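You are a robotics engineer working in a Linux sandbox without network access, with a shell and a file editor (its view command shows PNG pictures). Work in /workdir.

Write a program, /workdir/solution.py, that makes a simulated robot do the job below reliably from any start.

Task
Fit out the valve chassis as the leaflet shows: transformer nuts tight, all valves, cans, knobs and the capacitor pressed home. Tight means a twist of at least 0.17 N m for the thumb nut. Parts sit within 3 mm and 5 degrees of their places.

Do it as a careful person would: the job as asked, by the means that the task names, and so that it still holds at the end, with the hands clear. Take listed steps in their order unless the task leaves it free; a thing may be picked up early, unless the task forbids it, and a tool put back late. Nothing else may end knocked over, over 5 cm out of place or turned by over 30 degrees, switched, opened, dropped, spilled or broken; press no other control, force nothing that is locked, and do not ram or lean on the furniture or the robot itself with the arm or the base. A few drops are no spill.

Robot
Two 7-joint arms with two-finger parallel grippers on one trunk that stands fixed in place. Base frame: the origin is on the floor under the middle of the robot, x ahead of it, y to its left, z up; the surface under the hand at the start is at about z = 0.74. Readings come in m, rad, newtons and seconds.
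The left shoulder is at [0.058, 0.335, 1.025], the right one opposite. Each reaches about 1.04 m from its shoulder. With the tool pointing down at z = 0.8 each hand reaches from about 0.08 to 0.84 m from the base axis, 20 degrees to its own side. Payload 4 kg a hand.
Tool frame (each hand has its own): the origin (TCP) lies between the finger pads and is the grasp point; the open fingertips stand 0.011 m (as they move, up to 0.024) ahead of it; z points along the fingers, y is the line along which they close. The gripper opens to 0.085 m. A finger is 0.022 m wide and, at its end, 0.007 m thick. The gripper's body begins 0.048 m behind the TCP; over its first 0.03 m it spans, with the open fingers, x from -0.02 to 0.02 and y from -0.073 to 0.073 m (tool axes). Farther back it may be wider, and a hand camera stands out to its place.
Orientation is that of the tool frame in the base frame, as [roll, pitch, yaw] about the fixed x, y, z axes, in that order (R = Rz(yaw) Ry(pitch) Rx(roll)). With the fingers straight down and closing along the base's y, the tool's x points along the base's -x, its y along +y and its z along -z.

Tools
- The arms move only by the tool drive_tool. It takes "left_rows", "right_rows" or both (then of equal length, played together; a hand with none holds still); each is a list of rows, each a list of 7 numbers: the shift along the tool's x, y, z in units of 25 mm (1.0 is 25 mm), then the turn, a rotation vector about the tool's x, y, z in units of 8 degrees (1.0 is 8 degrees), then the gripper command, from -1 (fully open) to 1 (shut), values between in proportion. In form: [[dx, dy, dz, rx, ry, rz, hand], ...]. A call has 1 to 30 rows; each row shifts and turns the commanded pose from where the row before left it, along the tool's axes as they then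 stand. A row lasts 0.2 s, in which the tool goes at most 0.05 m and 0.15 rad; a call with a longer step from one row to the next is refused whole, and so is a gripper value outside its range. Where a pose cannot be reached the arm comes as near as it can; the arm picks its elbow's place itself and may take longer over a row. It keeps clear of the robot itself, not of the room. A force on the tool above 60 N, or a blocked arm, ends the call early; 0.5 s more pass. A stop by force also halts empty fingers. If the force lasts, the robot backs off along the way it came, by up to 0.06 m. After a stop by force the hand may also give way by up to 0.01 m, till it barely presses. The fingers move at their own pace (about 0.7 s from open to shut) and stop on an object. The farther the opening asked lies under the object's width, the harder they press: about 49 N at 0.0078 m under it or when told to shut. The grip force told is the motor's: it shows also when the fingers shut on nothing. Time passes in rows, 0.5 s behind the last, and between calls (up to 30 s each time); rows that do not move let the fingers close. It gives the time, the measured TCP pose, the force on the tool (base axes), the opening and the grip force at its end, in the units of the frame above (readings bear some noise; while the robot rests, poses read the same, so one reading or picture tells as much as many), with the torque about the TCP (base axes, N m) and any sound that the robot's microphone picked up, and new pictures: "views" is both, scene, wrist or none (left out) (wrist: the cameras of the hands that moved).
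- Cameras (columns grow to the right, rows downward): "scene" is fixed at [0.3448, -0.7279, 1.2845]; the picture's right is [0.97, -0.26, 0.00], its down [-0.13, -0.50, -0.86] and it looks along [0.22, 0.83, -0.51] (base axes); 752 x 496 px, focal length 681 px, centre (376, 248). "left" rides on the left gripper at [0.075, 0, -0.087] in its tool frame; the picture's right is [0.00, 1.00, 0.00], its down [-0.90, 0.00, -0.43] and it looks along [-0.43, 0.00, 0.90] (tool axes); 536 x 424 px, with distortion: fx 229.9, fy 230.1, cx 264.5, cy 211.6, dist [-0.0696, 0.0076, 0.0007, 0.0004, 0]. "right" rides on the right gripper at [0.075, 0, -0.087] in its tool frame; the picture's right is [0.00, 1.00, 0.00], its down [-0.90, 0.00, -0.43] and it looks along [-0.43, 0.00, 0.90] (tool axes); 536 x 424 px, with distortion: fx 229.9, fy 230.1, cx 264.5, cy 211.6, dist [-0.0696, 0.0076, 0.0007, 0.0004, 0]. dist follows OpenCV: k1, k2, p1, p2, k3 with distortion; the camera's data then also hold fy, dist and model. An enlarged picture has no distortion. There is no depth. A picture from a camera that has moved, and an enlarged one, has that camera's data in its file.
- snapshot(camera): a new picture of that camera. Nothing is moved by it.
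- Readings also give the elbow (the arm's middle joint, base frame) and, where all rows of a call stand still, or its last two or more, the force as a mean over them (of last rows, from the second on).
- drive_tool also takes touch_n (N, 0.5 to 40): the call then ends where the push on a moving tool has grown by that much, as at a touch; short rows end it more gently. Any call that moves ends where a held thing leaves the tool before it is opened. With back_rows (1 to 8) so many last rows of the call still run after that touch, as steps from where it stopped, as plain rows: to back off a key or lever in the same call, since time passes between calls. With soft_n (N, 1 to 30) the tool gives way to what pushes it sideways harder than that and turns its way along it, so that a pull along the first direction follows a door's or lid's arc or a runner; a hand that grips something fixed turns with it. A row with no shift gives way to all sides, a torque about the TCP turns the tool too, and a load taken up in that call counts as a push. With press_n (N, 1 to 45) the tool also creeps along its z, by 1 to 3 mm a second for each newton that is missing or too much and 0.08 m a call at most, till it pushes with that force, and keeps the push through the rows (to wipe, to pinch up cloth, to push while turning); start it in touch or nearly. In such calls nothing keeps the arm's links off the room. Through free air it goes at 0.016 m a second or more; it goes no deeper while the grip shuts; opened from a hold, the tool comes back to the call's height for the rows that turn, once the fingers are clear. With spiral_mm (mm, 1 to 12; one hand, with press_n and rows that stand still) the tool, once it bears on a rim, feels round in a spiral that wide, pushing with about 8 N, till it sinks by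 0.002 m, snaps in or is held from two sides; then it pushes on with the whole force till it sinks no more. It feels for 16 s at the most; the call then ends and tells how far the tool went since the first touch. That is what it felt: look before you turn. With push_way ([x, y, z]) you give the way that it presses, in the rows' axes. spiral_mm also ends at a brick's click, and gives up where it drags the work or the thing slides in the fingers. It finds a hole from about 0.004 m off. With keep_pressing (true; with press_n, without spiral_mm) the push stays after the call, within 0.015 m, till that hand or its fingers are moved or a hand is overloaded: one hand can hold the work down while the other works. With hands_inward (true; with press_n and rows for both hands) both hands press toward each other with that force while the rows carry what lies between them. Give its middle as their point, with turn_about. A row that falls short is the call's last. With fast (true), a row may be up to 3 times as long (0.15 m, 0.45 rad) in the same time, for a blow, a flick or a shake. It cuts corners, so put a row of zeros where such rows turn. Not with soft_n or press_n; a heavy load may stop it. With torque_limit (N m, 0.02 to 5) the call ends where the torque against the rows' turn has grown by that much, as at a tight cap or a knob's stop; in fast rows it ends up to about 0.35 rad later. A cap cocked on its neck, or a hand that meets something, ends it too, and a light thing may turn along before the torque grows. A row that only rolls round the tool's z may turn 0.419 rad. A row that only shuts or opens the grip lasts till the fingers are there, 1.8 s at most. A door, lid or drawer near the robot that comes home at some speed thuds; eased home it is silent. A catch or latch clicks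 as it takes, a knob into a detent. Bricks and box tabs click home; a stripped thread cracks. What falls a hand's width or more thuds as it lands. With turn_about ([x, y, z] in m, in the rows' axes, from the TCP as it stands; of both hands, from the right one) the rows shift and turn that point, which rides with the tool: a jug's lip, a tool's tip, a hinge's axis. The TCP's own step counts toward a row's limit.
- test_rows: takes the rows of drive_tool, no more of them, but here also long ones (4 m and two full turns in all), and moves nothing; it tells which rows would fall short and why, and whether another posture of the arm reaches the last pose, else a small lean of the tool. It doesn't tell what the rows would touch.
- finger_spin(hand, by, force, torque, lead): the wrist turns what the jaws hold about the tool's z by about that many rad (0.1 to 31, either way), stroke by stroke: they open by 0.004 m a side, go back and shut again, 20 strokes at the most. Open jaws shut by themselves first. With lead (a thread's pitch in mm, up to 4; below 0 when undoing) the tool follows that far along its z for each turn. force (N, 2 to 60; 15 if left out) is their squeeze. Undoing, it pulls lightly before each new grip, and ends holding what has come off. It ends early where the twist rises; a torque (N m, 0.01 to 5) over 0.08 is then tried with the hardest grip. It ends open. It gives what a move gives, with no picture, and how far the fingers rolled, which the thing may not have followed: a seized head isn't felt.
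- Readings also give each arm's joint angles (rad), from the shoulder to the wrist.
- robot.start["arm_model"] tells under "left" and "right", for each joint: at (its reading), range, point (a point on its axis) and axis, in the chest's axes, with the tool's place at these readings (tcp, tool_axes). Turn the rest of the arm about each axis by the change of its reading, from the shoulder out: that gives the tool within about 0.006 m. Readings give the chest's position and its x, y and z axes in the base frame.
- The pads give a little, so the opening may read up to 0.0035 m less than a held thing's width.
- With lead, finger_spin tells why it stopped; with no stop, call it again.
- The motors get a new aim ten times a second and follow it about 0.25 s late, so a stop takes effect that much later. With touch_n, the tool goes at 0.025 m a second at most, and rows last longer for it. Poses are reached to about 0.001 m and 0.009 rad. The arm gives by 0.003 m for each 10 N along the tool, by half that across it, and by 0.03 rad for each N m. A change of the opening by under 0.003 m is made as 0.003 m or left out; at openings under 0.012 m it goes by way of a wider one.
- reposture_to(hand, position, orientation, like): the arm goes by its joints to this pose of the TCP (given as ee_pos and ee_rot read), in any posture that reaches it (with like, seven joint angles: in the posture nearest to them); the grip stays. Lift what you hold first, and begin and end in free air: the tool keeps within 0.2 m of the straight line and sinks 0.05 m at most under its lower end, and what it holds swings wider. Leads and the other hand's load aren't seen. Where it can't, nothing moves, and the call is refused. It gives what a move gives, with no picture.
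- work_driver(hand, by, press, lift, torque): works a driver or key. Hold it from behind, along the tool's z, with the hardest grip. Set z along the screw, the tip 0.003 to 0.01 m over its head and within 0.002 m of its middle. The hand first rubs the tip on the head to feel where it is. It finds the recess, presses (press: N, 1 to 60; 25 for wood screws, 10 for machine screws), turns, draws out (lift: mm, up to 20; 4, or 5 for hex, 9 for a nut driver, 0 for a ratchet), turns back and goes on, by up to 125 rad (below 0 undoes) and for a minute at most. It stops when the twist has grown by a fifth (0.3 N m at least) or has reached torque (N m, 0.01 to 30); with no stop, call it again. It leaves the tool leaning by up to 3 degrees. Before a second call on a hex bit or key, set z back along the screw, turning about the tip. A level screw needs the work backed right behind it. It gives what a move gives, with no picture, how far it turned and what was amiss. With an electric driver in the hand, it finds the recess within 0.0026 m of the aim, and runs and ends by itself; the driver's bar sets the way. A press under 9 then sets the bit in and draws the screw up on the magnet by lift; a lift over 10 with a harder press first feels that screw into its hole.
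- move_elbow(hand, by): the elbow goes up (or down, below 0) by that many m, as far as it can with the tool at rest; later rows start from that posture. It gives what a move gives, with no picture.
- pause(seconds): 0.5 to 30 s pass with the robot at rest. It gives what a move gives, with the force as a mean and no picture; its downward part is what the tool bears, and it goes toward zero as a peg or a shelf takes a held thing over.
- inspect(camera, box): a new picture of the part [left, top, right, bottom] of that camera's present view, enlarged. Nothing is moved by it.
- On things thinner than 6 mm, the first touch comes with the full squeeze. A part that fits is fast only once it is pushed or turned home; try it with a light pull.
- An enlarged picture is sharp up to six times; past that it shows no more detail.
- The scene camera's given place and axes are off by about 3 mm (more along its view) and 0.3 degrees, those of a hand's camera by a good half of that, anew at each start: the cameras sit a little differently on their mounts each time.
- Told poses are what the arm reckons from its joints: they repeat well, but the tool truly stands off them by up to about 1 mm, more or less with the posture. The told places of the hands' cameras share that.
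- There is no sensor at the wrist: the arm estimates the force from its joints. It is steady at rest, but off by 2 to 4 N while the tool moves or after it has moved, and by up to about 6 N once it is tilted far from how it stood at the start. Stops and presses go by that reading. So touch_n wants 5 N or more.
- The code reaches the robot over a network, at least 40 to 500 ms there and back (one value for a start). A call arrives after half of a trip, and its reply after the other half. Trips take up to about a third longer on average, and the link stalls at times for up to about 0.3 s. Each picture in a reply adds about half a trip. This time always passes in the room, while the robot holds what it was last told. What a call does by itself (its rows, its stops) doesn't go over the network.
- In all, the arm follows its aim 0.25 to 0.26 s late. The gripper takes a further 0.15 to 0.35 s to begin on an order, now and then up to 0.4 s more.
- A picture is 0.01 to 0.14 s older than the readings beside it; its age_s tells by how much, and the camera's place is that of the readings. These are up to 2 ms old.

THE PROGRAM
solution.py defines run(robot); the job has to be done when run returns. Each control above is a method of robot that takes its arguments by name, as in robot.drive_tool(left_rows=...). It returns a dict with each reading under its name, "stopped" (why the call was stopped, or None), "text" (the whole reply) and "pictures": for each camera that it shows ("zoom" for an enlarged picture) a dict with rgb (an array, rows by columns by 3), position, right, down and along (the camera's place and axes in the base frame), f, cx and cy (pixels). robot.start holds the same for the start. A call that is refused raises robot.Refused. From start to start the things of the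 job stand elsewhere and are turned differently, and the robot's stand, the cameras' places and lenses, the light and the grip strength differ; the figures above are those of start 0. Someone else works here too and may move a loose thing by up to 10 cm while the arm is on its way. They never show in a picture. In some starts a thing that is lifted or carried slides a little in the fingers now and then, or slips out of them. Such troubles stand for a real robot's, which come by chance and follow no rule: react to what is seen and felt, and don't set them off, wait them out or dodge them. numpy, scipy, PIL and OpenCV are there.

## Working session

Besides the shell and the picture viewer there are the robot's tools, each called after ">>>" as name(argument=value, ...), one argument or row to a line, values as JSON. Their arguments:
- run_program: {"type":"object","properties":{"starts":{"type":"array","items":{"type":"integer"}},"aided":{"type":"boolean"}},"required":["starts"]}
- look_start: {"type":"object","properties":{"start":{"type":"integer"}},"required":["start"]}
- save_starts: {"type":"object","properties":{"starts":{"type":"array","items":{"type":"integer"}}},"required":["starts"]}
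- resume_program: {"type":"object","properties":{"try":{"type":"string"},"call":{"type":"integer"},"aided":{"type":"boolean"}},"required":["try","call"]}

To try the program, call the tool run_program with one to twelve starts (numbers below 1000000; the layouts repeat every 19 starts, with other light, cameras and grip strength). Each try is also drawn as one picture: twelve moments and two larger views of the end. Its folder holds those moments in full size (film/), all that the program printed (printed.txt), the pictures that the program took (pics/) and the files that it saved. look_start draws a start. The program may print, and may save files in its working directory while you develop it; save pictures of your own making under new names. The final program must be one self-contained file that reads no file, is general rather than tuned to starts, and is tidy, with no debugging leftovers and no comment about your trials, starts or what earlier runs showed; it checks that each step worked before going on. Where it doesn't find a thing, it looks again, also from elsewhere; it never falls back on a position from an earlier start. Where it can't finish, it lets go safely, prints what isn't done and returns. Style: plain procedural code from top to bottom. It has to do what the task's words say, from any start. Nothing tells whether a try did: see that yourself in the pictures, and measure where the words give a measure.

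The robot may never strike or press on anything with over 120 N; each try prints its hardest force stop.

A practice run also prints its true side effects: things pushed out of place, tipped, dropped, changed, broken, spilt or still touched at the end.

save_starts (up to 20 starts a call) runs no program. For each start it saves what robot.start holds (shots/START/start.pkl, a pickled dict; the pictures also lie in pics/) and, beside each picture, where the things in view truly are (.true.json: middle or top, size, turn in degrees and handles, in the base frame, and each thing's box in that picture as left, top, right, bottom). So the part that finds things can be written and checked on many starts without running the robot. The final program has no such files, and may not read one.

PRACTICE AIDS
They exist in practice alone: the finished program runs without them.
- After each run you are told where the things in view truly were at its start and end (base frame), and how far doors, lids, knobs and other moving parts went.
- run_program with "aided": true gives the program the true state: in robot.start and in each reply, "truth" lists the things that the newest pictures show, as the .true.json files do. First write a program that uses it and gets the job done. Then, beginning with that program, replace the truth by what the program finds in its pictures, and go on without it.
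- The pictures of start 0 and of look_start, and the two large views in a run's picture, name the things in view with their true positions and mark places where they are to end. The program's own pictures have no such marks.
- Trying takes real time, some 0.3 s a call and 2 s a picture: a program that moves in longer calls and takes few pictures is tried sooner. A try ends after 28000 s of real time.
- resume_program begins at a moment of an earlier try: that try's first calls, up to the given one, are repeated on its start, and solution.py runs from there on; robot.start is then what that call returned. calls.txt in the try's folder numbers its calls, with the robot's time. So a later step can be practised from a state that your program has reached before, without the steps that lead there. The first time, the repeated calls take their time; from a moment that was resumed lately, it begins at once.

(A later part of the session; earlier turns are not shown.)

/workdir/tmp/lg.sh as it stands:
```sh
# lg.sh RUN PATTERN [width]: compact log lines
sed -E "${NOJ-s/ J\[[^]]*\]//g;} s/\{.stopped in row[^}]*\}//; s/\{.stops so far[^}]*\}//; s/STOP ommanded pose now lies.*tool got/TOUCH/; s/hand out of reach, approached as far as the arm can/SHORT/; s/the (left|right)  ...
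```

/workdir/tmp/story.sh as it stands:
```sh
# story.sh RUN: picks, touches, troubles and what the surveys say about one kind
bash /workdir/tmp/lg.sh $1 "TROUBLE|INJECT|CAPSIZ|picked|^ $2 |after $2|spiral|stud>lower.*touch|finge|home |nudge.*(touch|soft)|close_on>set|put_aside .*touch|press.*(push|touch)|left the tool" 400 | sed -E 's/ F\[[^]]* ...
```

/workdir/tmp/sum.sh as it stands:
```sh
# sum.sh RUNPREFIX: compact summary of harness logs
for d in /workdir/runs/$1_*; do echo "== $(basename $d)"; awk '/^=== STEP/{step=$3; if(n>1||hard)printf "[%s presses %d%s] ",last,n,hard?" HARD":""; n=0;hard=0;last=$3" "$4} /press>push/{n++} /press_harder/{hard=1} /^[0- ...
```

```bash
cd /workdir; bash tmp/sum.sh 030 | cut -c1-200; python3 tmp/joints.py 030 | cut -c1-120; grep -c move_ runs/030_*/log.txt | tr '\n' ' '; grep -h REFUSED runs/030_*/log.txt | sort | uniq -c | head; grep -c untangle runs/030_*/log.txt | cut -d: -f2 | tr '\n' ' '; cat tmp/ends.py; cat tmp/nuts.py
```

```text
== 030_start210
  step 10 small call 251 t 881.4: !!! TROUBLE the jaws did not close on a small valve
[15 coil presses 2 HARD] 
  END real 1502 sim 1281.8
== 030_start211
  step 4 large call 124 t 624.9: !!! TROUBLE the other hand did not get hold of the large valve
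  step 5 tall call 184 t 752.4: !!! TROUBLE the tall valve slipped out of the fingers
[14 coil presses 2 HARD] [15 coil presses 2 HARD] 
  END real 1691 sim 1440.2
== 030_start212
[12 screening presses 2 HARD] [15 coil presses 2] 
  END real 1564 sim 1290.5
== 030_start213
[3 capacitor presses 2 HARD] 
  END real 1515 sim 1287.6
== 030_start214
[3 capacitor presses 6 HARD] 
  step 13 screening call 322 t 993.2: !!! TROUBLE the screening can is no longer where it was
  END real 1511 sim 1233.9
== 030_start215
[3 capacitor presses 2 HARD] [11 screening presses 2 HARD] 
  step 15 coil call 359 t 1051.0: !!! TROUBLE the coil can slipped out of the fingers
  END real 1483 sim 1186.2
== 030_start216
[3 capacitor presses 2 HARD] [13 screening presses 2 HARD] [14 coil presses 2 HARD] [16 knob presses 2 HARD] 
  END real 1501 sim 1178.5
== 030_start217
  step 15 coil call 382 t 1085.6: !!! TROUBLE something is in the way of the fingers
  step 16 knob call 444 t 1182.3: !!! TROUBLE the knob slipped out of the fingers
  step 17 knob call 486 t 1241.6: !!! TROUBLE there is no room for the fingers round the knob
  step 17 knob call 515 t 1278.7: !!! TROUBLE there is no room for the fingers round the knob
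  step 17 knob call 544 t 1316.2: !!! TROUBLE there is no room for the fingers round the knob
  step 17 knob call 576 t 1360.2: !!! TROUBLE the knob had to be drawn into the open
  step 17 knob call 608 t 1403.3: !!! TROUBLE something is in the way of the fingers
  step 17 knob call 645 t 1455.9: !!! TROUBLE the knob had to be tipped over
  step 17 knob call 684 t 1516.9: !!! TROUBLE the knob had to be tipped over
  END real 1957 sim 1578.6
== 030_start218
  step 2 nut call 76 t 312.9: !!! TROUBLE the jaws did not close on a nut
[3 capacitor presses 4] [11 screening presses 3 HARD] [16 knob presses 2 HARD] 
  END real 1486 sim 1183.1
== 030_start219
  END real 1374 sim 1116.5
== 030_start224
  step 0 transformer call 37 t 79.4: !!! TROUBLE the transformer is no longer where it was
[9 small presses 3] [16 knob presses 2 HARD] 
  END real 1533 sim 1217.3
210 L d 0.33 sag max 0.12 swivel by tenth [-0.2  0.1  0.1  0.1 -0.3 -0.3 -0.3 -0.  -0.4 -0.4] range -0.7 1.0
210 R d 0.29 sag max 0.11 swivel by tenth [ 0.2 -0.  -0.1  0.1  0.  -0.4 -0.3 -0.1  0.  -0.3] range -0.6 0.9
211 L d 0.38 sag max 0.05 swivel by tenth [ 0.   0.1  0.1  0.   0.  -0.2 -0.3 -0.3 -0.3 -0.4] range -0.5 0.7
211 R d 0.31 sag max 0.15 swivel by tenth [ 0.2  0.  -0.1 -0.  -0.1  0.2 -0.  -0.   0.2  0.3] range -0.8 1.3
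212 L d 0.34 sag max 0.02 swivel by tenth [ 0.1  0.2  0.1 -0.1 -0.1 -0.3 -0.1 -0.4 -0.5 -0.3] range -0.6 0.6
212 R d 0.32 sag max 0.17 swivel by tenth [ 0.3  0.2 -0.1 -0.2 -0.1  0.1  0.1  0.2  0.3  0.1] range -0.7 1.2
213 L d 0.31 sag max 0.10 swivel by tenth [-0.1  0.2 -0.  -0.1 -0.5 -0.4 -0.  -0.1 -0.1 -0.1] range -0.9 0.9
213 R d 0.27 sag max 0.15 swivel by tenth [-0.   0.5  0.   0.2  0.2 -0.   0.1  0.5 -0.  -0.3] range -0.7 1.2
214 L d 0.37 sag max 0.10 swivel by tenth [-0.1  0.1  0.2 -0.1 -0.3 -0.  -0.1 -0.2 -0.2 -0.2] range -0.7 1.0
214 R d 0.34 sag max 0.15 swivel by tenth [ 0.1  0.   0.   0.1 -0.3 -0.3  0.   0.1 -0.  -0.3] range -0.6 1.1
215 L d 0.34 sag max 0.09 swivel by tenth [-0.1  0.3 -0.1 -0.3 -0.4 -0.3 -0.4 -0.4 -0.1  0.1] range -0.6 0.9
215 R d 0.29 sag max 0.10 swivel by tenth [ 0.1  0.1  0.  -0.1 -0.1  0.1 -0.1  0.1  0.1  0.1] range -0.5 1.0
216 L d 0.35 sag max 0.10 swivel by tenth [ 0.   0.   0.2 -0.1 -0.3 -0.2 -0.3 -0.2 -0.3 -0.2] range -0.6 1.0
216 R d 0.34 sag max 0.09 swivel by tenth [ 0.1 -0.1  0.1 -0.   0.2  0.3 -0.2  0.2  0.   0.1] range -0.5 0.9
217 L d 0.31 sag max 0.10 swivel by tenth [ 0.1 -0.1 -0.  -0.4 -0.3 -0.1 -0.1 -0.2  0.1  0.1] range -0.7 0.9
217 R d 0.31 sag max 0.09 swivel by tenth [ 0.2  0.1  0.1  0.  -0.3 -0.1 -0.2 -0.2 -0.   0.1] range -0.6 0.9
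218 L d 0.35 sag max 0.06 swivel by tenth [ 0.1  0.1 -0.   0.2  0.1 -0.1 -0.2 -0.3 -0.3 -0.2] range -0.5 0.7
218 R d 0.35 sag max 0.12 swivel by tenth [ 0.   0.2  0.1  0.2 -0.1 -0.  -0.1  0.4  0.2  0.1] range -0.5 1.1
219 L d 0.30 sag max 0.09 swivel by tenth [ 0.   0.   0.1  0.2 -0.  -0.2 -0.2  0.1 -0.2 -0.2] range -0.9 0.8
219 R d 0.34 sag max 0.10 swivel by tenth [ 0.1  0.2 -0.2  0.1 -0.1 -0.   0.3  0.4 -0.  -0.3] range -0.5 1.0
224 L d 0.38 sag max 0.05 swivel by tenth [ 0.1 -0.   0.   0.1 -0.2 -0.2 -0.3 -0.4 -0.5 -0.1] range -0.6 0.7
224 R d 0.19 sag max 0.12 swivel by tenth [ 0.1  0.2  0.3 -0.1 -0.1 -0.   0.1  0.4  0.  -0.2] range -0.6 1.0
runs/030_start210/log.txt:9 runs/030_start211/log.txt:6 runs/030_start212/log.txt:5 runs/030_start213/log.txt:10 runs/030_start214/log.txt:9 runs/030_start215/log.txt:14 runs/030_start216/log.txt:11 runs/030_start217/log.txt:11 runs/030_start218/log.txt:9 runs/030_start219/log.txt:8 runs/030_start224/log.txt:9 0 5 0 0 0 0 0 0 0 0 0 import sys
exec(open('/workdir/tmp/dev.py').read())
L=[]
for d in sorted(glob.glob(f'/workdir/runs/{sys.argv[1]}_*')):
    im=cv2.imread(sorted(glob.glob(d+'/film/*.png'))[-1])[:,:,::-1];print(d,im.shape,sorted(glob.glob(d+'/film/*.png'))[-1][-14:])
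    im=np.ascontiguousarray(im);cv2.putText(im,d.split('_')[-1],(3,14),0,.5,(255,255,0),1);L.append(im)
show(grid(L,2))
import re,glob,os,sys
import numpy as np
for d in sorted(glob.glob('/workdir/runs/0*')):
    n=d.split('/')[-1]
    if int(n[:3])<int(sys.argv[1]) or not os.path.exists(d+'/log.txt'): continue
    out=[]
    for l in open(d+'/log.txt'):
        m=re.match(r'  home \[(.*?)\]',l)
        if m: home=np.array(m[1].split(),float)
        if 'set_nut_on>' in l and 'tighten' not in l and ('touch_n' in l or 'spiral' in l):
            p=np.array(re.search(r'[LR] \[(.*?)\]',l)[1].split(),float); out.append(('S' if 'spiral' in l else ' ')+f'{1000*(p[2]-home[2]):.1f}')
        if 'did not run down' in l: out.append('FAIL')
    if out: print(n[4:],''.join(out),end=' | ')
```

```bash
cd /workdir && ls runs/030_start217/film | tr '\n' ' '; python3 - <<'EOF'
import cv2,glob
for f in sorted(glob.glob('/workdir/runs/030_start217/film/*.png'))[-3:]: print(f,cv2.imread(f).shape)
EOF
bash tmp/story.sh 030_start217 knob | awk '$1+0>=420{p=1} p' | head -70; bash tmp/lg.sh 030_start217 "." 200 | grep -B7 -m1 "in the way" | cut -c1-160
```

```text
00_0s.png 01_35s.png 02_84s.png 03_102s.png 04_248s.png 05_434s.png 06_584s.png 07_721s.png 08_893s.png 09_1045s.png 10_1289s.png 11_1579s.png /workdir/runs/030_start217/film/09_1045s.png (400, 640, 3)
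/workdir/runs/030_start217/film/10_1289s.png (400, 640, 3)
/workdir/runs/030_start217/film/11_1579s.png (400, 640, 3)
421 1139.4 close_on>set_grip 1 L [.6977 .3101 .7649] w.0256 g48.8 
 picked left cost 1.2 way .0 aside False hold coil can [.013 0. .0125] ax[1. 0. 0.] fit -1.00 recv coil can [-0. 0. .026] ax[0. 0. -1.] fit -1.00
426 1153.8 hand_over>close_on>set_grip 1 R [.6088 .2818 .8372] w.0256 g49.1 
 home [.585 -.0805 .8397]
435 1166.8 press>push 5 {press_n: 31.944} R [.5859 -.0804 .839] w.0256 g48.6 {heard: snap}
 after knob [.716 .4514 .749] ax[0. 0. 1.] fit .89
442 1178.2 close_on>set_grip 1 L [.7152 .4518 .766] w.0256 g48.4 
 picked left cost .0 way .0 aside False hold knob [0. 0. .0166] ax[0. 0. -1.]
444 1182.3 travel 12 L [.594 .1462 .8742] w.0 g39.5 LOST
!!! TROUBLE the knob slipped out of the fingers
 knob [.7512 .3815 .749] ax[0. 0. 1.] fit .82
 knob [.5803 .1692 .7528] ax[.54 .84 0.] fit .67
 after knob [.7519 .3818 .749] ax[0. 0. 1.] fit .82
476 1225.0 close_on>set_grip 1 L [.7486 .382 .767] w.0256 g48.9 
 picked left cost .9 way .6 aside False hold knob [-.0016 0. .0188] ax[.26 0. -.97]
 home [.5283 -.0206 .817]
483 1235.2 press>push 5 {press_n: 32.208} L [.5289 -.0203 .8168] w.0256 g48.4 {heard: snap}
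 after knob [.5798 .1435 .7528] ax[-.96 .28 0.] fit .67
!!! TROUBLE there is no room for the fingers round the knob
 knob [.5799 .1695 .7528] ax[.59 .81 0.] fit .66
 after knob [.578 .1445 .7528] ax[-.94 .33 0.] fit .66
!!! TROUBLE there is no room for the fingers round the knob
 knob [.581 .1697 .7528] ax[.54 .84 0.] fit .76
 after knob [.5787 .1442 .7528] ax[.7 -.72 -0.] fit .76
!!! TROUBLE there is no room for the fingers round the knob
 knob [.5804 .1693 .7528] ax[.57 .82 0.] fit .67
574 1356.3 choose_nudge 14  L [.5812 .1683 .7893] w.0 g34.6 TOUCH 
575 1358.8 choose_nudge 10 {soft_n: 12} L [.6113 .1866 .7876] w.0 g34.4 
!!! TROUBLE the knob had to be drawn into the open
 knob [.5929 .1921 .749] ax[0. -0. -1.] fit .69
 after knob [.5933 .1937 .749] ax[0. -0. -1.] fit .69
!!! TROUBLE something is in the way of the fingers
 knob [.5934 .192 .749] ax[0. -0. -1.] fit .81
 after knob [.5935 .1918 .749] ax[0. -0. -1.] fit .81
640 1444.3 close_on>set_grip 1 L [.5897 .2028 .7658] w.026 g49.1 
 picked left cost 24.6 way 1.8 aside True hold knob [-.0042 0. .0202] ax[-.71 0. .71]
643 1453.4 put_aside 9  L [.4602 .2232 .7646] w.026 g48.5 TOUCH 
!!! TROUBLE the knob had to be tipped over
 knob [.4676 .2394 .7528] ax[0. 1. 0.] fit .86
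 after knob [.4673 .2404 .7528] ax[.04 1. 0.] fit .86
 after knob [.4663 .2408 .7528] ax[.04 1. 0.] fit .86
679 1505.9 close_on>set_grip 1 L [.4666 .2499 .7677] w.0252 g48.9 
 picked left cost 13.6 way 1.2 aside True hold knob [0. -0. .0174] ax[.87 -0. -.5]
682 1514.2 put_aside 9  L [.6704 .2872 .7648] w.0252 g48.6 TOUCH 
!!! TROUBLE the knob had to be tipped over
 knob [.6711 .2953 .749] ax[0. 0. 1.] fit .85
 after knob [.6713 .296 .749] ax[0. 0. 1.] fit .85
718 1560.9 close_on>set_grip 1 L [.6712 .2959 .7653] w.026 g48.7 
 picked left cost .1 way .0 aside False hold knob [0. 0. .0166] ax[0. 0. -1.]
 home [.5328 -.0993 .8153]
725 1571.3 press>push 5 {press_n: 32.4} L [.5326 -.0996 .8153] w.026 g48.6 {heard: snap}
377 1073.2 feel_toward 7 {touch_n: 10} L [.7103 .2309 .7644] F[.1, -2.1, 2.1] w.04 g.1 
378 1074.6 close_on>set_grip 1 L [.7103 .2311 .7659] F[.1, -2.5, 1.2] w.0252 g48.9 
 picked left cost 1.2 way .0 aside False hold coil can [-.013 -0. .0125] ax[-1. -0. -0.] fit -1.00 recv coil can [-0. 0. .026] ax[0. 0. -1.] fit -1.00
379 1076.3 lift 6 {touch_n: 9} L [.7105 .2311 .7911] F[-.4, -1.8, -1.6] w.0252 g48.4 
380 1082.1 hand_over>travel 20 L [.6102 .3183 .8199] F[.3, -.9, .3] w.0252 g49.0 R [.608 .247 .8722] F[.1, 1.3, -2.9] w.0543 g.1 
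381 1084.8 hand_over>feel_toward 10 {touch_n: 10} R [.6094 .2758 .8442] F[1.3, .3, -1.9] w.0543 g.1 TOUCH 
382 1085.6 hand_over>feel_toward 1 R [.6079 .2471 .8708] F[1.1, .0, -2.2] w.0543 g.2 
!!! TROUBLE something is in the way of the fingers
```

```bash
cd /workdir && python3 - <<'EOF'
import cv2,glob
im=cv2.imread('/workdir/runs/030_start217/film.png');print(im.shape)
EOF
```

```text
(1000, 1280, 3)
```

View /workdir/runs/030_start217/film.png

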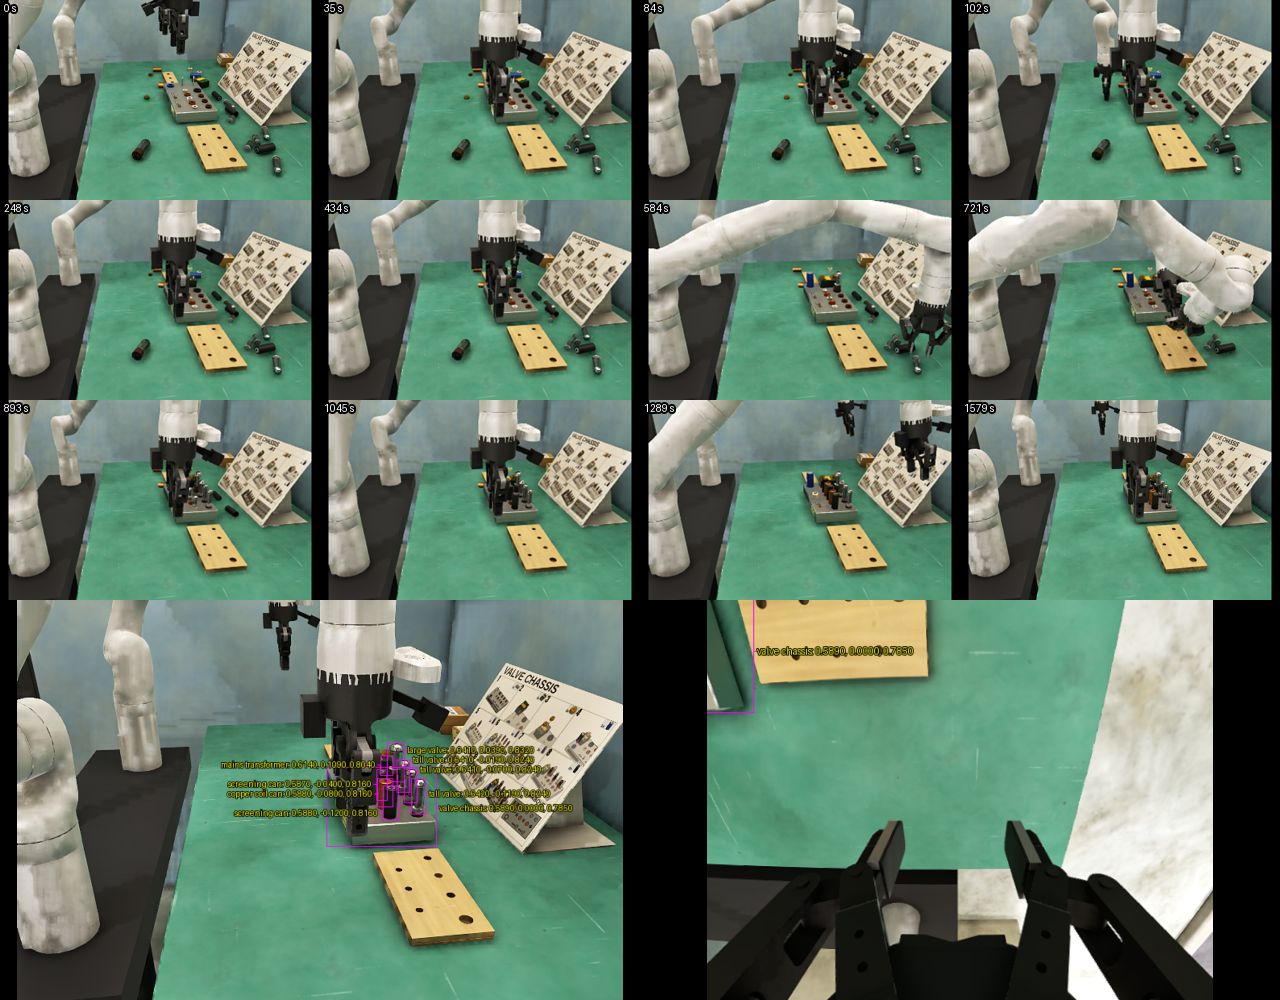

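```bash
cd /workdir && cat build.sh && wc -l src/*.py
```

```text
#!/bin/bash
cd /workdir
if [ -n "$1" ]; then cat $(ls src/*.py | grep -v 90_run) "$@" > solution.py; else cat src/*.py > solution.py; fi
python3 -m py_compile solution.py
   85 src/10_head.py
  197 src/15_models.py
  282 src/20_arm.py
  151 src/30_camera.py
  356 src/40_find.py
  114 src/50_look.py
  244 src/60_plan.py
  285 src/70_act.py
   72 src/90_run.py
 1786 total
```

```bash
cd /workdir && python3 tmp/nuts.py 30 2>&1 | tail -40
```

```text
start210  5.6 5.8 | start211  5.6 5.3 | start212  5.6 5.3 | start213  5.7 6.0 | start214  5.6 6.0 | start215  5.8 5.8 | start216  6.1 5.5 | start217  5.8 5.6 | start218  11.0S5.0 6.0 | start219  5.3 5.4 | start224  5.6 5.6 | 
```

```bash
cd /workdir && ./build.sh && cat src/10_head.py src/15_models.py
```

```text
"""Fit out the valve chassis in the leaflet's order."""
from contextlib import suppress
from functools import cache
from itertools import combinations, groupby, islice, product
from types import SimpleNamespace

import cv2
import numpy as np
from scipy.optimize import least_squares, milp
from scipy.spatial.transform import Rotation

HANDS = ("left", "right")
OTHER = {"left": "right", "right": "left"}
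SIDE = {"left": 1.0, "right": -1.0}
UP = np.array([0.0, 0.0, 1.0])
TABLE, FAR_EDGE = 0.74, 0.97
FULL_OPEN = 0.085
MAT = np.array([80.0, 140.0, 118.0])
CAMERA_AT = np.array([0.075, 0.0, -0.087])
CAMERA_AXES = np.array([[0.0, -0.903, -0.43], [1.0, 0.0, 0.0], [0.0, -0.43, 0.903]])
PICTURE_SIZE, FOCAL = np.array([536, 424]), 230
SHOULDER = {hand: np.array([0.058, 0.335 * SIDE[hand], 1.025]) for hand in HANDS}
UPPER_ARM, FOREARM, WRIST_BACK = 0.4208, 0.3143, 0.3095
MAX_STRETCH, LOADED_STRETCH = 0.732, 0.705
USUAL_JOINTS = [0.0, 0.45, 0.0, 1.35, 0.0, 1.35, 0.0]
LEAST_JOINTS, MOST_JOINTS = [-1.7, 0.0, -1.7, 0.0, -2.3, -0.5, -3.0], [1.7, 1.5, 1.7, 2.6, 2.3, 2.02, 3.0]
ARM_STIFFNESS, PRESS_SLANT, GRIP_SHARE = 1500, 0.33, 0.66
DETOUR, LOOK_SLACK = 12.0, 0.1


class Trouble(Exception):
    """A step did not work out as it should."""


# ---------------------------------------------------------------- geometry

def unit(v):
    v = np.asarray(v, float)
    return v / np.linalg.norm(v)


def turn(vector):
    """Rotation matrix of a rotation vector."""
    x, y, z = vector
    angle = np.sqrt(x * x + y * y + z * z)
    if angle < 1e-12:
        return np.eye(3)
    k = np.array([[0, -z, y], [z, 0, -x], [-y, x, 0]]) / angle
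    return np.eye(3) + np.sin(angle) * k + (1 - np.cos(angle)) * k @ k


def turn_vector(matrix):
    return Rotation.from_matrix(matrix).as_rotvec()


def yawed(angle):
    return turn([0.0, 0.0, angle])


def heading(angle):
    return np.array([np.cos(angle), np.sin(angle), 0.0])


def swing(a, b):
    """Rotation vector of the shortest turn from direction a to direction b."""
    axis = np.cross(a, b)
    size = np.linalg.norm(axis)
    return axis * (np.arctan2(size, a @ b) / size) if size > 1e-9 else np.zeros(3)


def tool_axes(camera_side, pointing):
    """Tool orientation with the fingers along `pointing` and the camera toward `camera_side`."""
    z = unit(pointing)
    x = unit(camera_side - z * (camera_side @ z))
    return np.column_stack([x, np.cross(z, x), z])


def tip_ahead(opening):
    """How far the fingertips stand ahead of the TCP at this opening."""
    return np.sqrt(0.0575 ** 2 - (opening / 2 - 0.0057) ** 2) - 0.033


def lowest_tip(axes):
    """The point, in the tool frame, with which the shut fingers first touch a level surface."""
    return np.array([-0.011 * np.clip(axes[2, 0] / 0.1, -1, 1), 0, tip_ahead(0.0)])


# ---------------------------------------------------------------- what the things look like (mm, RGB)

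def features(rgb):
    """Colours as two hue values and a brightness, all zero on the bench mat."""
    def raw(colour):
        red, green, blue = np.moveaxis(np.asarray(colour, np.float32), -1, 0)
        total = red + green + blue + 30
        return np.stack([10 * (red - green) / total, 10 * (blue - green) / total, np.log(total)], -1)
    return raw(rgb) - raw(MAT)


def band(low, high, radius, colour, at=(0, 0), taper=1.0, glass=0.0):
    """A round piece of a shape, from `low` to `high` along the shape's axis.

    With `glass` it takes on the hue of what lies under it, and that share of its brightness."""
    angles = np.arange(12) * np.pi / 6
    return prism(low, high, 1.02 * radius * np.column_stack([np.cos(angles), np.sin(angles)]), colour, at, taper, glass)


def block(low, high, size, colour, at=(0, 0)):
    corners = np.tile([[1, 1], [-1, 1], [-1, -1], [1, -1]], (3, 1))
    return prism(low, high, corners * size / 2, colour, at, 1.0, 0.0)


def prism(low, high, outline, colour, at, taper, glass):
    points = np.column_stack([np.vstack([outline, outline * taper]) + at, np.repeat([low, high], 12)])
    return points, [*features(colour).tolist(), 1.0], glass


def shape(pieces, length, radius=0.0, count=0, pins=0.0, dome=0.0):
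    """A kind of thing. Its frame lies at the middle of its length, with z from its base to its top."""
    points = (np.array([piece[0] for piece in pieces]) - [0, 0, length / 2]) / 1000
    return SimpleNamespace(points=points, colours=np.array([piece[1] for piece in pieces]),
                           glass=np.array([piece[2] for piece in pieces]),
                           length=length / 1000, radius=radius / 1000, count=count, pins=pins / 1000, dome=dome / 1000)


def valve(length, radius, count, pins, base, base_colour):
    tint, dome = (31, 59, 47), length - 0.6 * radius
    return shape([band(base, dome, radius, tint, glass=1.8),
                  band(dome, length, 0.9 * radius, tint, taper=0.5, glass=1.0),
                  band(0, 6.5, pins, (95, 115, 105)),
                  band(6.5, base, radius, base_colour),
                  band(base, dome, 0.7 * radius, (62, 68, 62)),
                  band(dome, length - 1.5, 0.75 * radius, (62, 73, 66), taper=0.5)],
                 length, radius, count, pins, dome=radius)


def standing_valve(length, radius, base):
    equator = length - radius
    return shape([band(6.5, base, radius, (12, 26, 20), glass=0.5),
                  band(base, equator, radius, (52, 96, 79), glass=0.5),
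                  band(base, equator, 0.62 * radius, (24, 48, 39), glass=0.5),
                  band(equator - 0.25 * radius, equator + 0.25 * radius, 0.97 * radius, (42, 62, 57)),
                  band(equator + 0.25 * radius, equator + 0.35 * radius, 0.75 * radius, (100, 100, 103)),
                  band(equator + 0.4 * radius, equator + 0.5 * radius, 0.27 * radius, (195, 195, 200))], length)


def transformer(side, face):
    size = SIZES["transformer"]
    return shape([block(0.2, 35, size, side), block(0.1, 0.2, size, face), block(35, 35.1, size, face),
                  block(35.1, 37, (44, 24), YELLOW),
                  *[band(low, low + 0.1, 3.8, BLACK, (0, y)) for low in (0, 35.1) for y in (-26, 26)]], 37, 26, 1)


def nut(collar, side, face):
    return shape([band(0, 0.1, 4, BORE), band(0.1, 0.2, 7, face), band(0.2, 5, 7, collar), band(5, 5.1, 12.4, face),
                  band(5.1, 15.8, 12.4, side), band(15.8, 15.9, 12.4, face), band(15.9, 16, 3, BORE)], 16, 12.6, 2)


def knob(side, face, inlay):
    return shape([band(0, 0.1, 3.3, BORE), band(0.1, 0.2, 12.8, face), band(0.2, 16, 12.8, side),
                  band(16, 17.9, 12.8, face, taper=0.86), band(17.9, 18, 8, inlay)], 18, 12.8, 2)


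def rack(size, holes):
    return shape([block(0, 15, size, RACK_SIDE), block(15, 15.1, size, WOOD),
                  *[band(15.1, 15.2, radius, (85, 65, 45), (x, y)) for x, y, radius in holes]], 15)


BLACK, YELLOW, CREAM, STEEL = (12, 15, 12), (210, 175, 50), (225, 220, 187), (115, 119, 115)
BRASS, WOOD, ALUMINIUM, BLUE = (180, 148, 36), (225, 190, 120), (196, 198, 194), (29, 63, 130)
RACK_SIDE, CHASSIS_SIDE, BORE = (66, 57, 26), (43, 68, 56), (40, 35, 15)
BACKDROPS = np.column_stack([features([MAT, WOOD, ALUMINIUM]), np.zeros(3)])
PLATE, RING_TOP, PLATE_SIZE = 45, 54, (298, 158)
STUDS, SHAFTS, LABELS = ((-108, 0), (-108, 52)), ((20, -57), (100, -57)), ((-14, -60), (66.5, -60))
SOCKETS = {"capacitor": (16.4, 10.6, (58, 85, 165), [(-108, -54)]),
           "large valve": (16.9, 11.2, (55, 55, 53), [(-38, 52)]),
           "tall valve": (11.9, 7.8, (95, 67, 55), [(20, 52), (70, 52), (120, 52)]),
           "small valve": (10.2, 5.3, (200, 198, 186), [(-40, -2), (40, -2), (120, -2)]),
           "coil can": (13.4, 9.2, (195, 115, 50), [(0, -2), (80, -2)])}
RINGS = [(at, outer, inner, colour) for outer, inner, colour, places in SOCKETS.values() for at in places]
RACK_HOLES = {"small rack": [(-65, 0, 8), (-5, 0, 8), (60, 0, 9.5)],
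              "large rack": [(-55, 30, 5.5), (0, 30, 5.5), (55, 30, 5.5),
                             (-85, -30, 10), (-25, -30, 6.8), (30, -30, 6.8), (85, -30, 6.8)]}
LANDMARKS = ([(*at, RING_TOP) for at, *_ in RINGS] + [(*at, PLATE) for at in SHAFTS + LABELS]
             + [(x * PLATE_SIZE[0] / 2, y * PLATE_SIZE[1] / 2, PLATE) for x in (-1, 1) for y in (-1, 1)])
LEAFLET_WIDTH, LEAFLET_SLANT, LEAFLET_LEAN = 0.411, 0.3, np.radians(30)
FLAT_PARTS = ("transformer", "nut", "knob")
USUAL_FIT = {"small valve": 0.72, "tall valve": 0.74, "large valve": 0.73, "screening can": 0.76}
SIZES = {"chassis": (300, 160), "small rack": (190, 60), "large rack": (230, 120), "transformer": (52, 72)}
EASEL = np.array([[x, y, z] for x, z in [(0, 0), (150, 260), (200, 0)] * 4 for y in (-205, 205)])
SHAPES = {
    "chassis": shape([block(0, PLATE, SIZES["chassis"], CHASSIS_SIDE), block(PLATE, PLATE + 0.1, PLATE_SIZE, ALUMINIUM),
                      *[block(PLATE + 0.1, PLATE + 0.2, (34, 8), (110, 110, 108), at) for at in LABELS],
                      *[band(PLATE, RING_TOP, outer, colour, at) for at, outer, inner, colour in RINGS],
                      *[band(RING_TOP, RING_TOP + 0.1, inner, (42, 36, 32), at) for at, outer, inner, colour in RINGS],
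                      *[band(PLATE, 91, 2.5, STEEL, at) for at in STUDS],
                      *[band(PLATE, 48, 6.5, YELLOW, at) for at in SHAFTS],
                      *[band(48, 60.5, 3, STEEL, at) for at in SHAFTS]], 0),
    "leaflet": shape([(EASEL, [*features((175, 172, 165)).tolist(), 1.0], 0.0)], 0),
    "small rack": rack(SIZES["small rack"], RACK_HOLES["small rack"]),
    "large rack": rack(SIZES["large rack"], RACK_HOLES["large rack"]),
    "transformer": transformer((52, 72, 55), (12, 27, 18)),
    "nut": nut((150, 120, 30), (150, 128, 35), (60, 75, 20)),
    "capacitor": shape([band(0, 6.5, 7, (65, 105, 90)), band(6.5, 64.5, 15.5, BLUE), band(64.5, 65, 13, (35, 65, 56))],
                       65, 15.5, 1, 8),
    "large valve": valve(89, 15.5, 1, 9, 26, (60, 44, 37)),
    "tall valve": valve(73, 11, 3, 6, 10, (130, 152, 140)),
    "small valve": valve(51, 9.5, 3, 5, 10, (130, 152, 140)),
    "screening can": shape([band(0, 0.1, 11, BLACK), band(0.1, 58, 13, (31, 37, 35)),
                            band(58, 58.9, 7, (130, 140, 132)), band(58.9, 59, 4, BLACK)], 59, 13, 3),
    "coil can": shape([band(0, 6.5, 6, (65, 105, 85)), band(6.5, 54.5, 13, (105, 66, 23)), band(54.5, 56, 3, BLACK)],
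                      56, 13, 2, 7),
    "knob": knob((190, 186, 150), (160, 155, 120), (45, 58, 18)),
}
# Seen from above, a standing part's side is dim or mirrors what it stands on, and its top mirrors the lamps.
STANDING = {
    "transformer": transformer((12, 27, 18), (52, 72, 55)),
    "nut": nut((150, 105, 20), (50, 62, 22), BRASS),
    "capacitor": shape([band(6.4, 6.5, 13, BLACK), band(6.5, 64.5, 16, BLUE), band(64.5, 65, 13, (175, 175, 180))], 65),
    "large valve": standing_valve(89, 15.5, 26),
    "tall valve": standing_valve(73, 11, 10),
    "small valve": standing_valve(51, 9.5, 10),
    "screening can": shape([band(0, 58, 13, (16, 38, 30), glass=1.0), band(-0.1, 0, 11, BLACK),
                            band(58, 58.1, 13, (50, 52, 50)), band(58.1, 58.9, 6.7, (215, 215, 215)),
                            band(58.9, 59, 4.2, (55, 55, 55))], 59),
    "knob": knob((107, 115, 86), CREAM, YELLOW),
}
PARTS = [kind for kind, model in SHAPES.items() if model.count]

# The leaflet's steps: each kind with its places on the chassis and the height of its base there.
LEAFLET = [("transformer", [(-108, 26)], PLATE),
           ("nut", STUDS, 80),
           *[(kind, SOCKETS[kind][3], 47.5) for kind in ("capacitor", "large valve", "tall valve", "small valve")],
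           ("screening can", SOCKETS["small valve"][3], 46.5),
           ("coil can", SOCKETS["coil can"][3], 47.5),
           ("knob", SHAFTS, 50)]
STEPS = [(kind, (*at, base + 500 * SHAPES[kind].length)) for kind, places, base in LEAFLET for at in places]


def thing(kind, centre, axes):
    return SimpleNamespace(kind=kind, centre=np.array(centre, float), axes=axes, fit=-1.0)


def spot_on(item, x, y, z):
    """A point given in mm in a thing's frame."""
    return item.centre + np.array([x, y, z]).T @ item.axes.T / 1000


def half_height(kind, axes):
    """How far a part that is turned like this reaches up and down from its middle."""
    model = SHAPES[kind]
    if kind in SIZES:
        return np.abs(axes[2]) @ [*SIZES[kind], 1000 * model.length] / 2000
    return model.radius * np.hypot(*axes[:2, 2]) + model.length / 2 * abs(axes[2, 2])


def solids_of(item):
    """A thing as boxes (three half sizes) and cylinders (radius and half length), each with its centre and axes."""
    model = SHAPES[item.kind]
    if item.kind == "chassis":
        posts = [(at, outer, RING_TOP) for at, outer, *_ in RINGS]
        posts += [(at, 2.5, 91) for at in STUDS] + [(at, 3, 60.5) for at in SHAFTS]
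        box = spot_on(item, 0, 0, PLATE / 2), item.axes, np.array([*SIZES["chassis"], PLATE]) / 2000
        return [box] + [(spot_on(item, *at, top / 2), item.axes, np.array([radius, top / 2]) / 1000)
                        for at, radius, top in posts]
    if item.kind == "leaflet":
        axes, half = item.axes @ turn([0, LEAFLET_LEAN, 0]), np.array([0.3, LEAFLET_WIDTH + 0.01, LEAFLET_SLANT]) / 2
        return [(item.centre + axes @ (half * [1, 0, 1]), axes, half)]
    if item.kind in SIZES:
        return [(item.centre, item.axes, np.array([*SIZES[item.kind], 1000 * model.length]) / 2000)]
    return [(item.centre, item.axes, np.array([model.radius, model.length / 2]))]


def clearance(points, solids):
    """The least distance of these points from the solids; below 0 inside one."""
    least = 1.0
    for centre, axes, half in solids:
        local = np.abs((points - centre) @ axes)
        if len(half) == 2:
            local = np.column_stack([np.hypot(local[:, 0], local[:, 1]), local[:, 2]])
        beyond = local - half
        least = min(least, (np.linalg.norm(np.maximum(beyond, 0), axis=1) + np.minimum(beyond.max(1), 0)).min())
    return least
```

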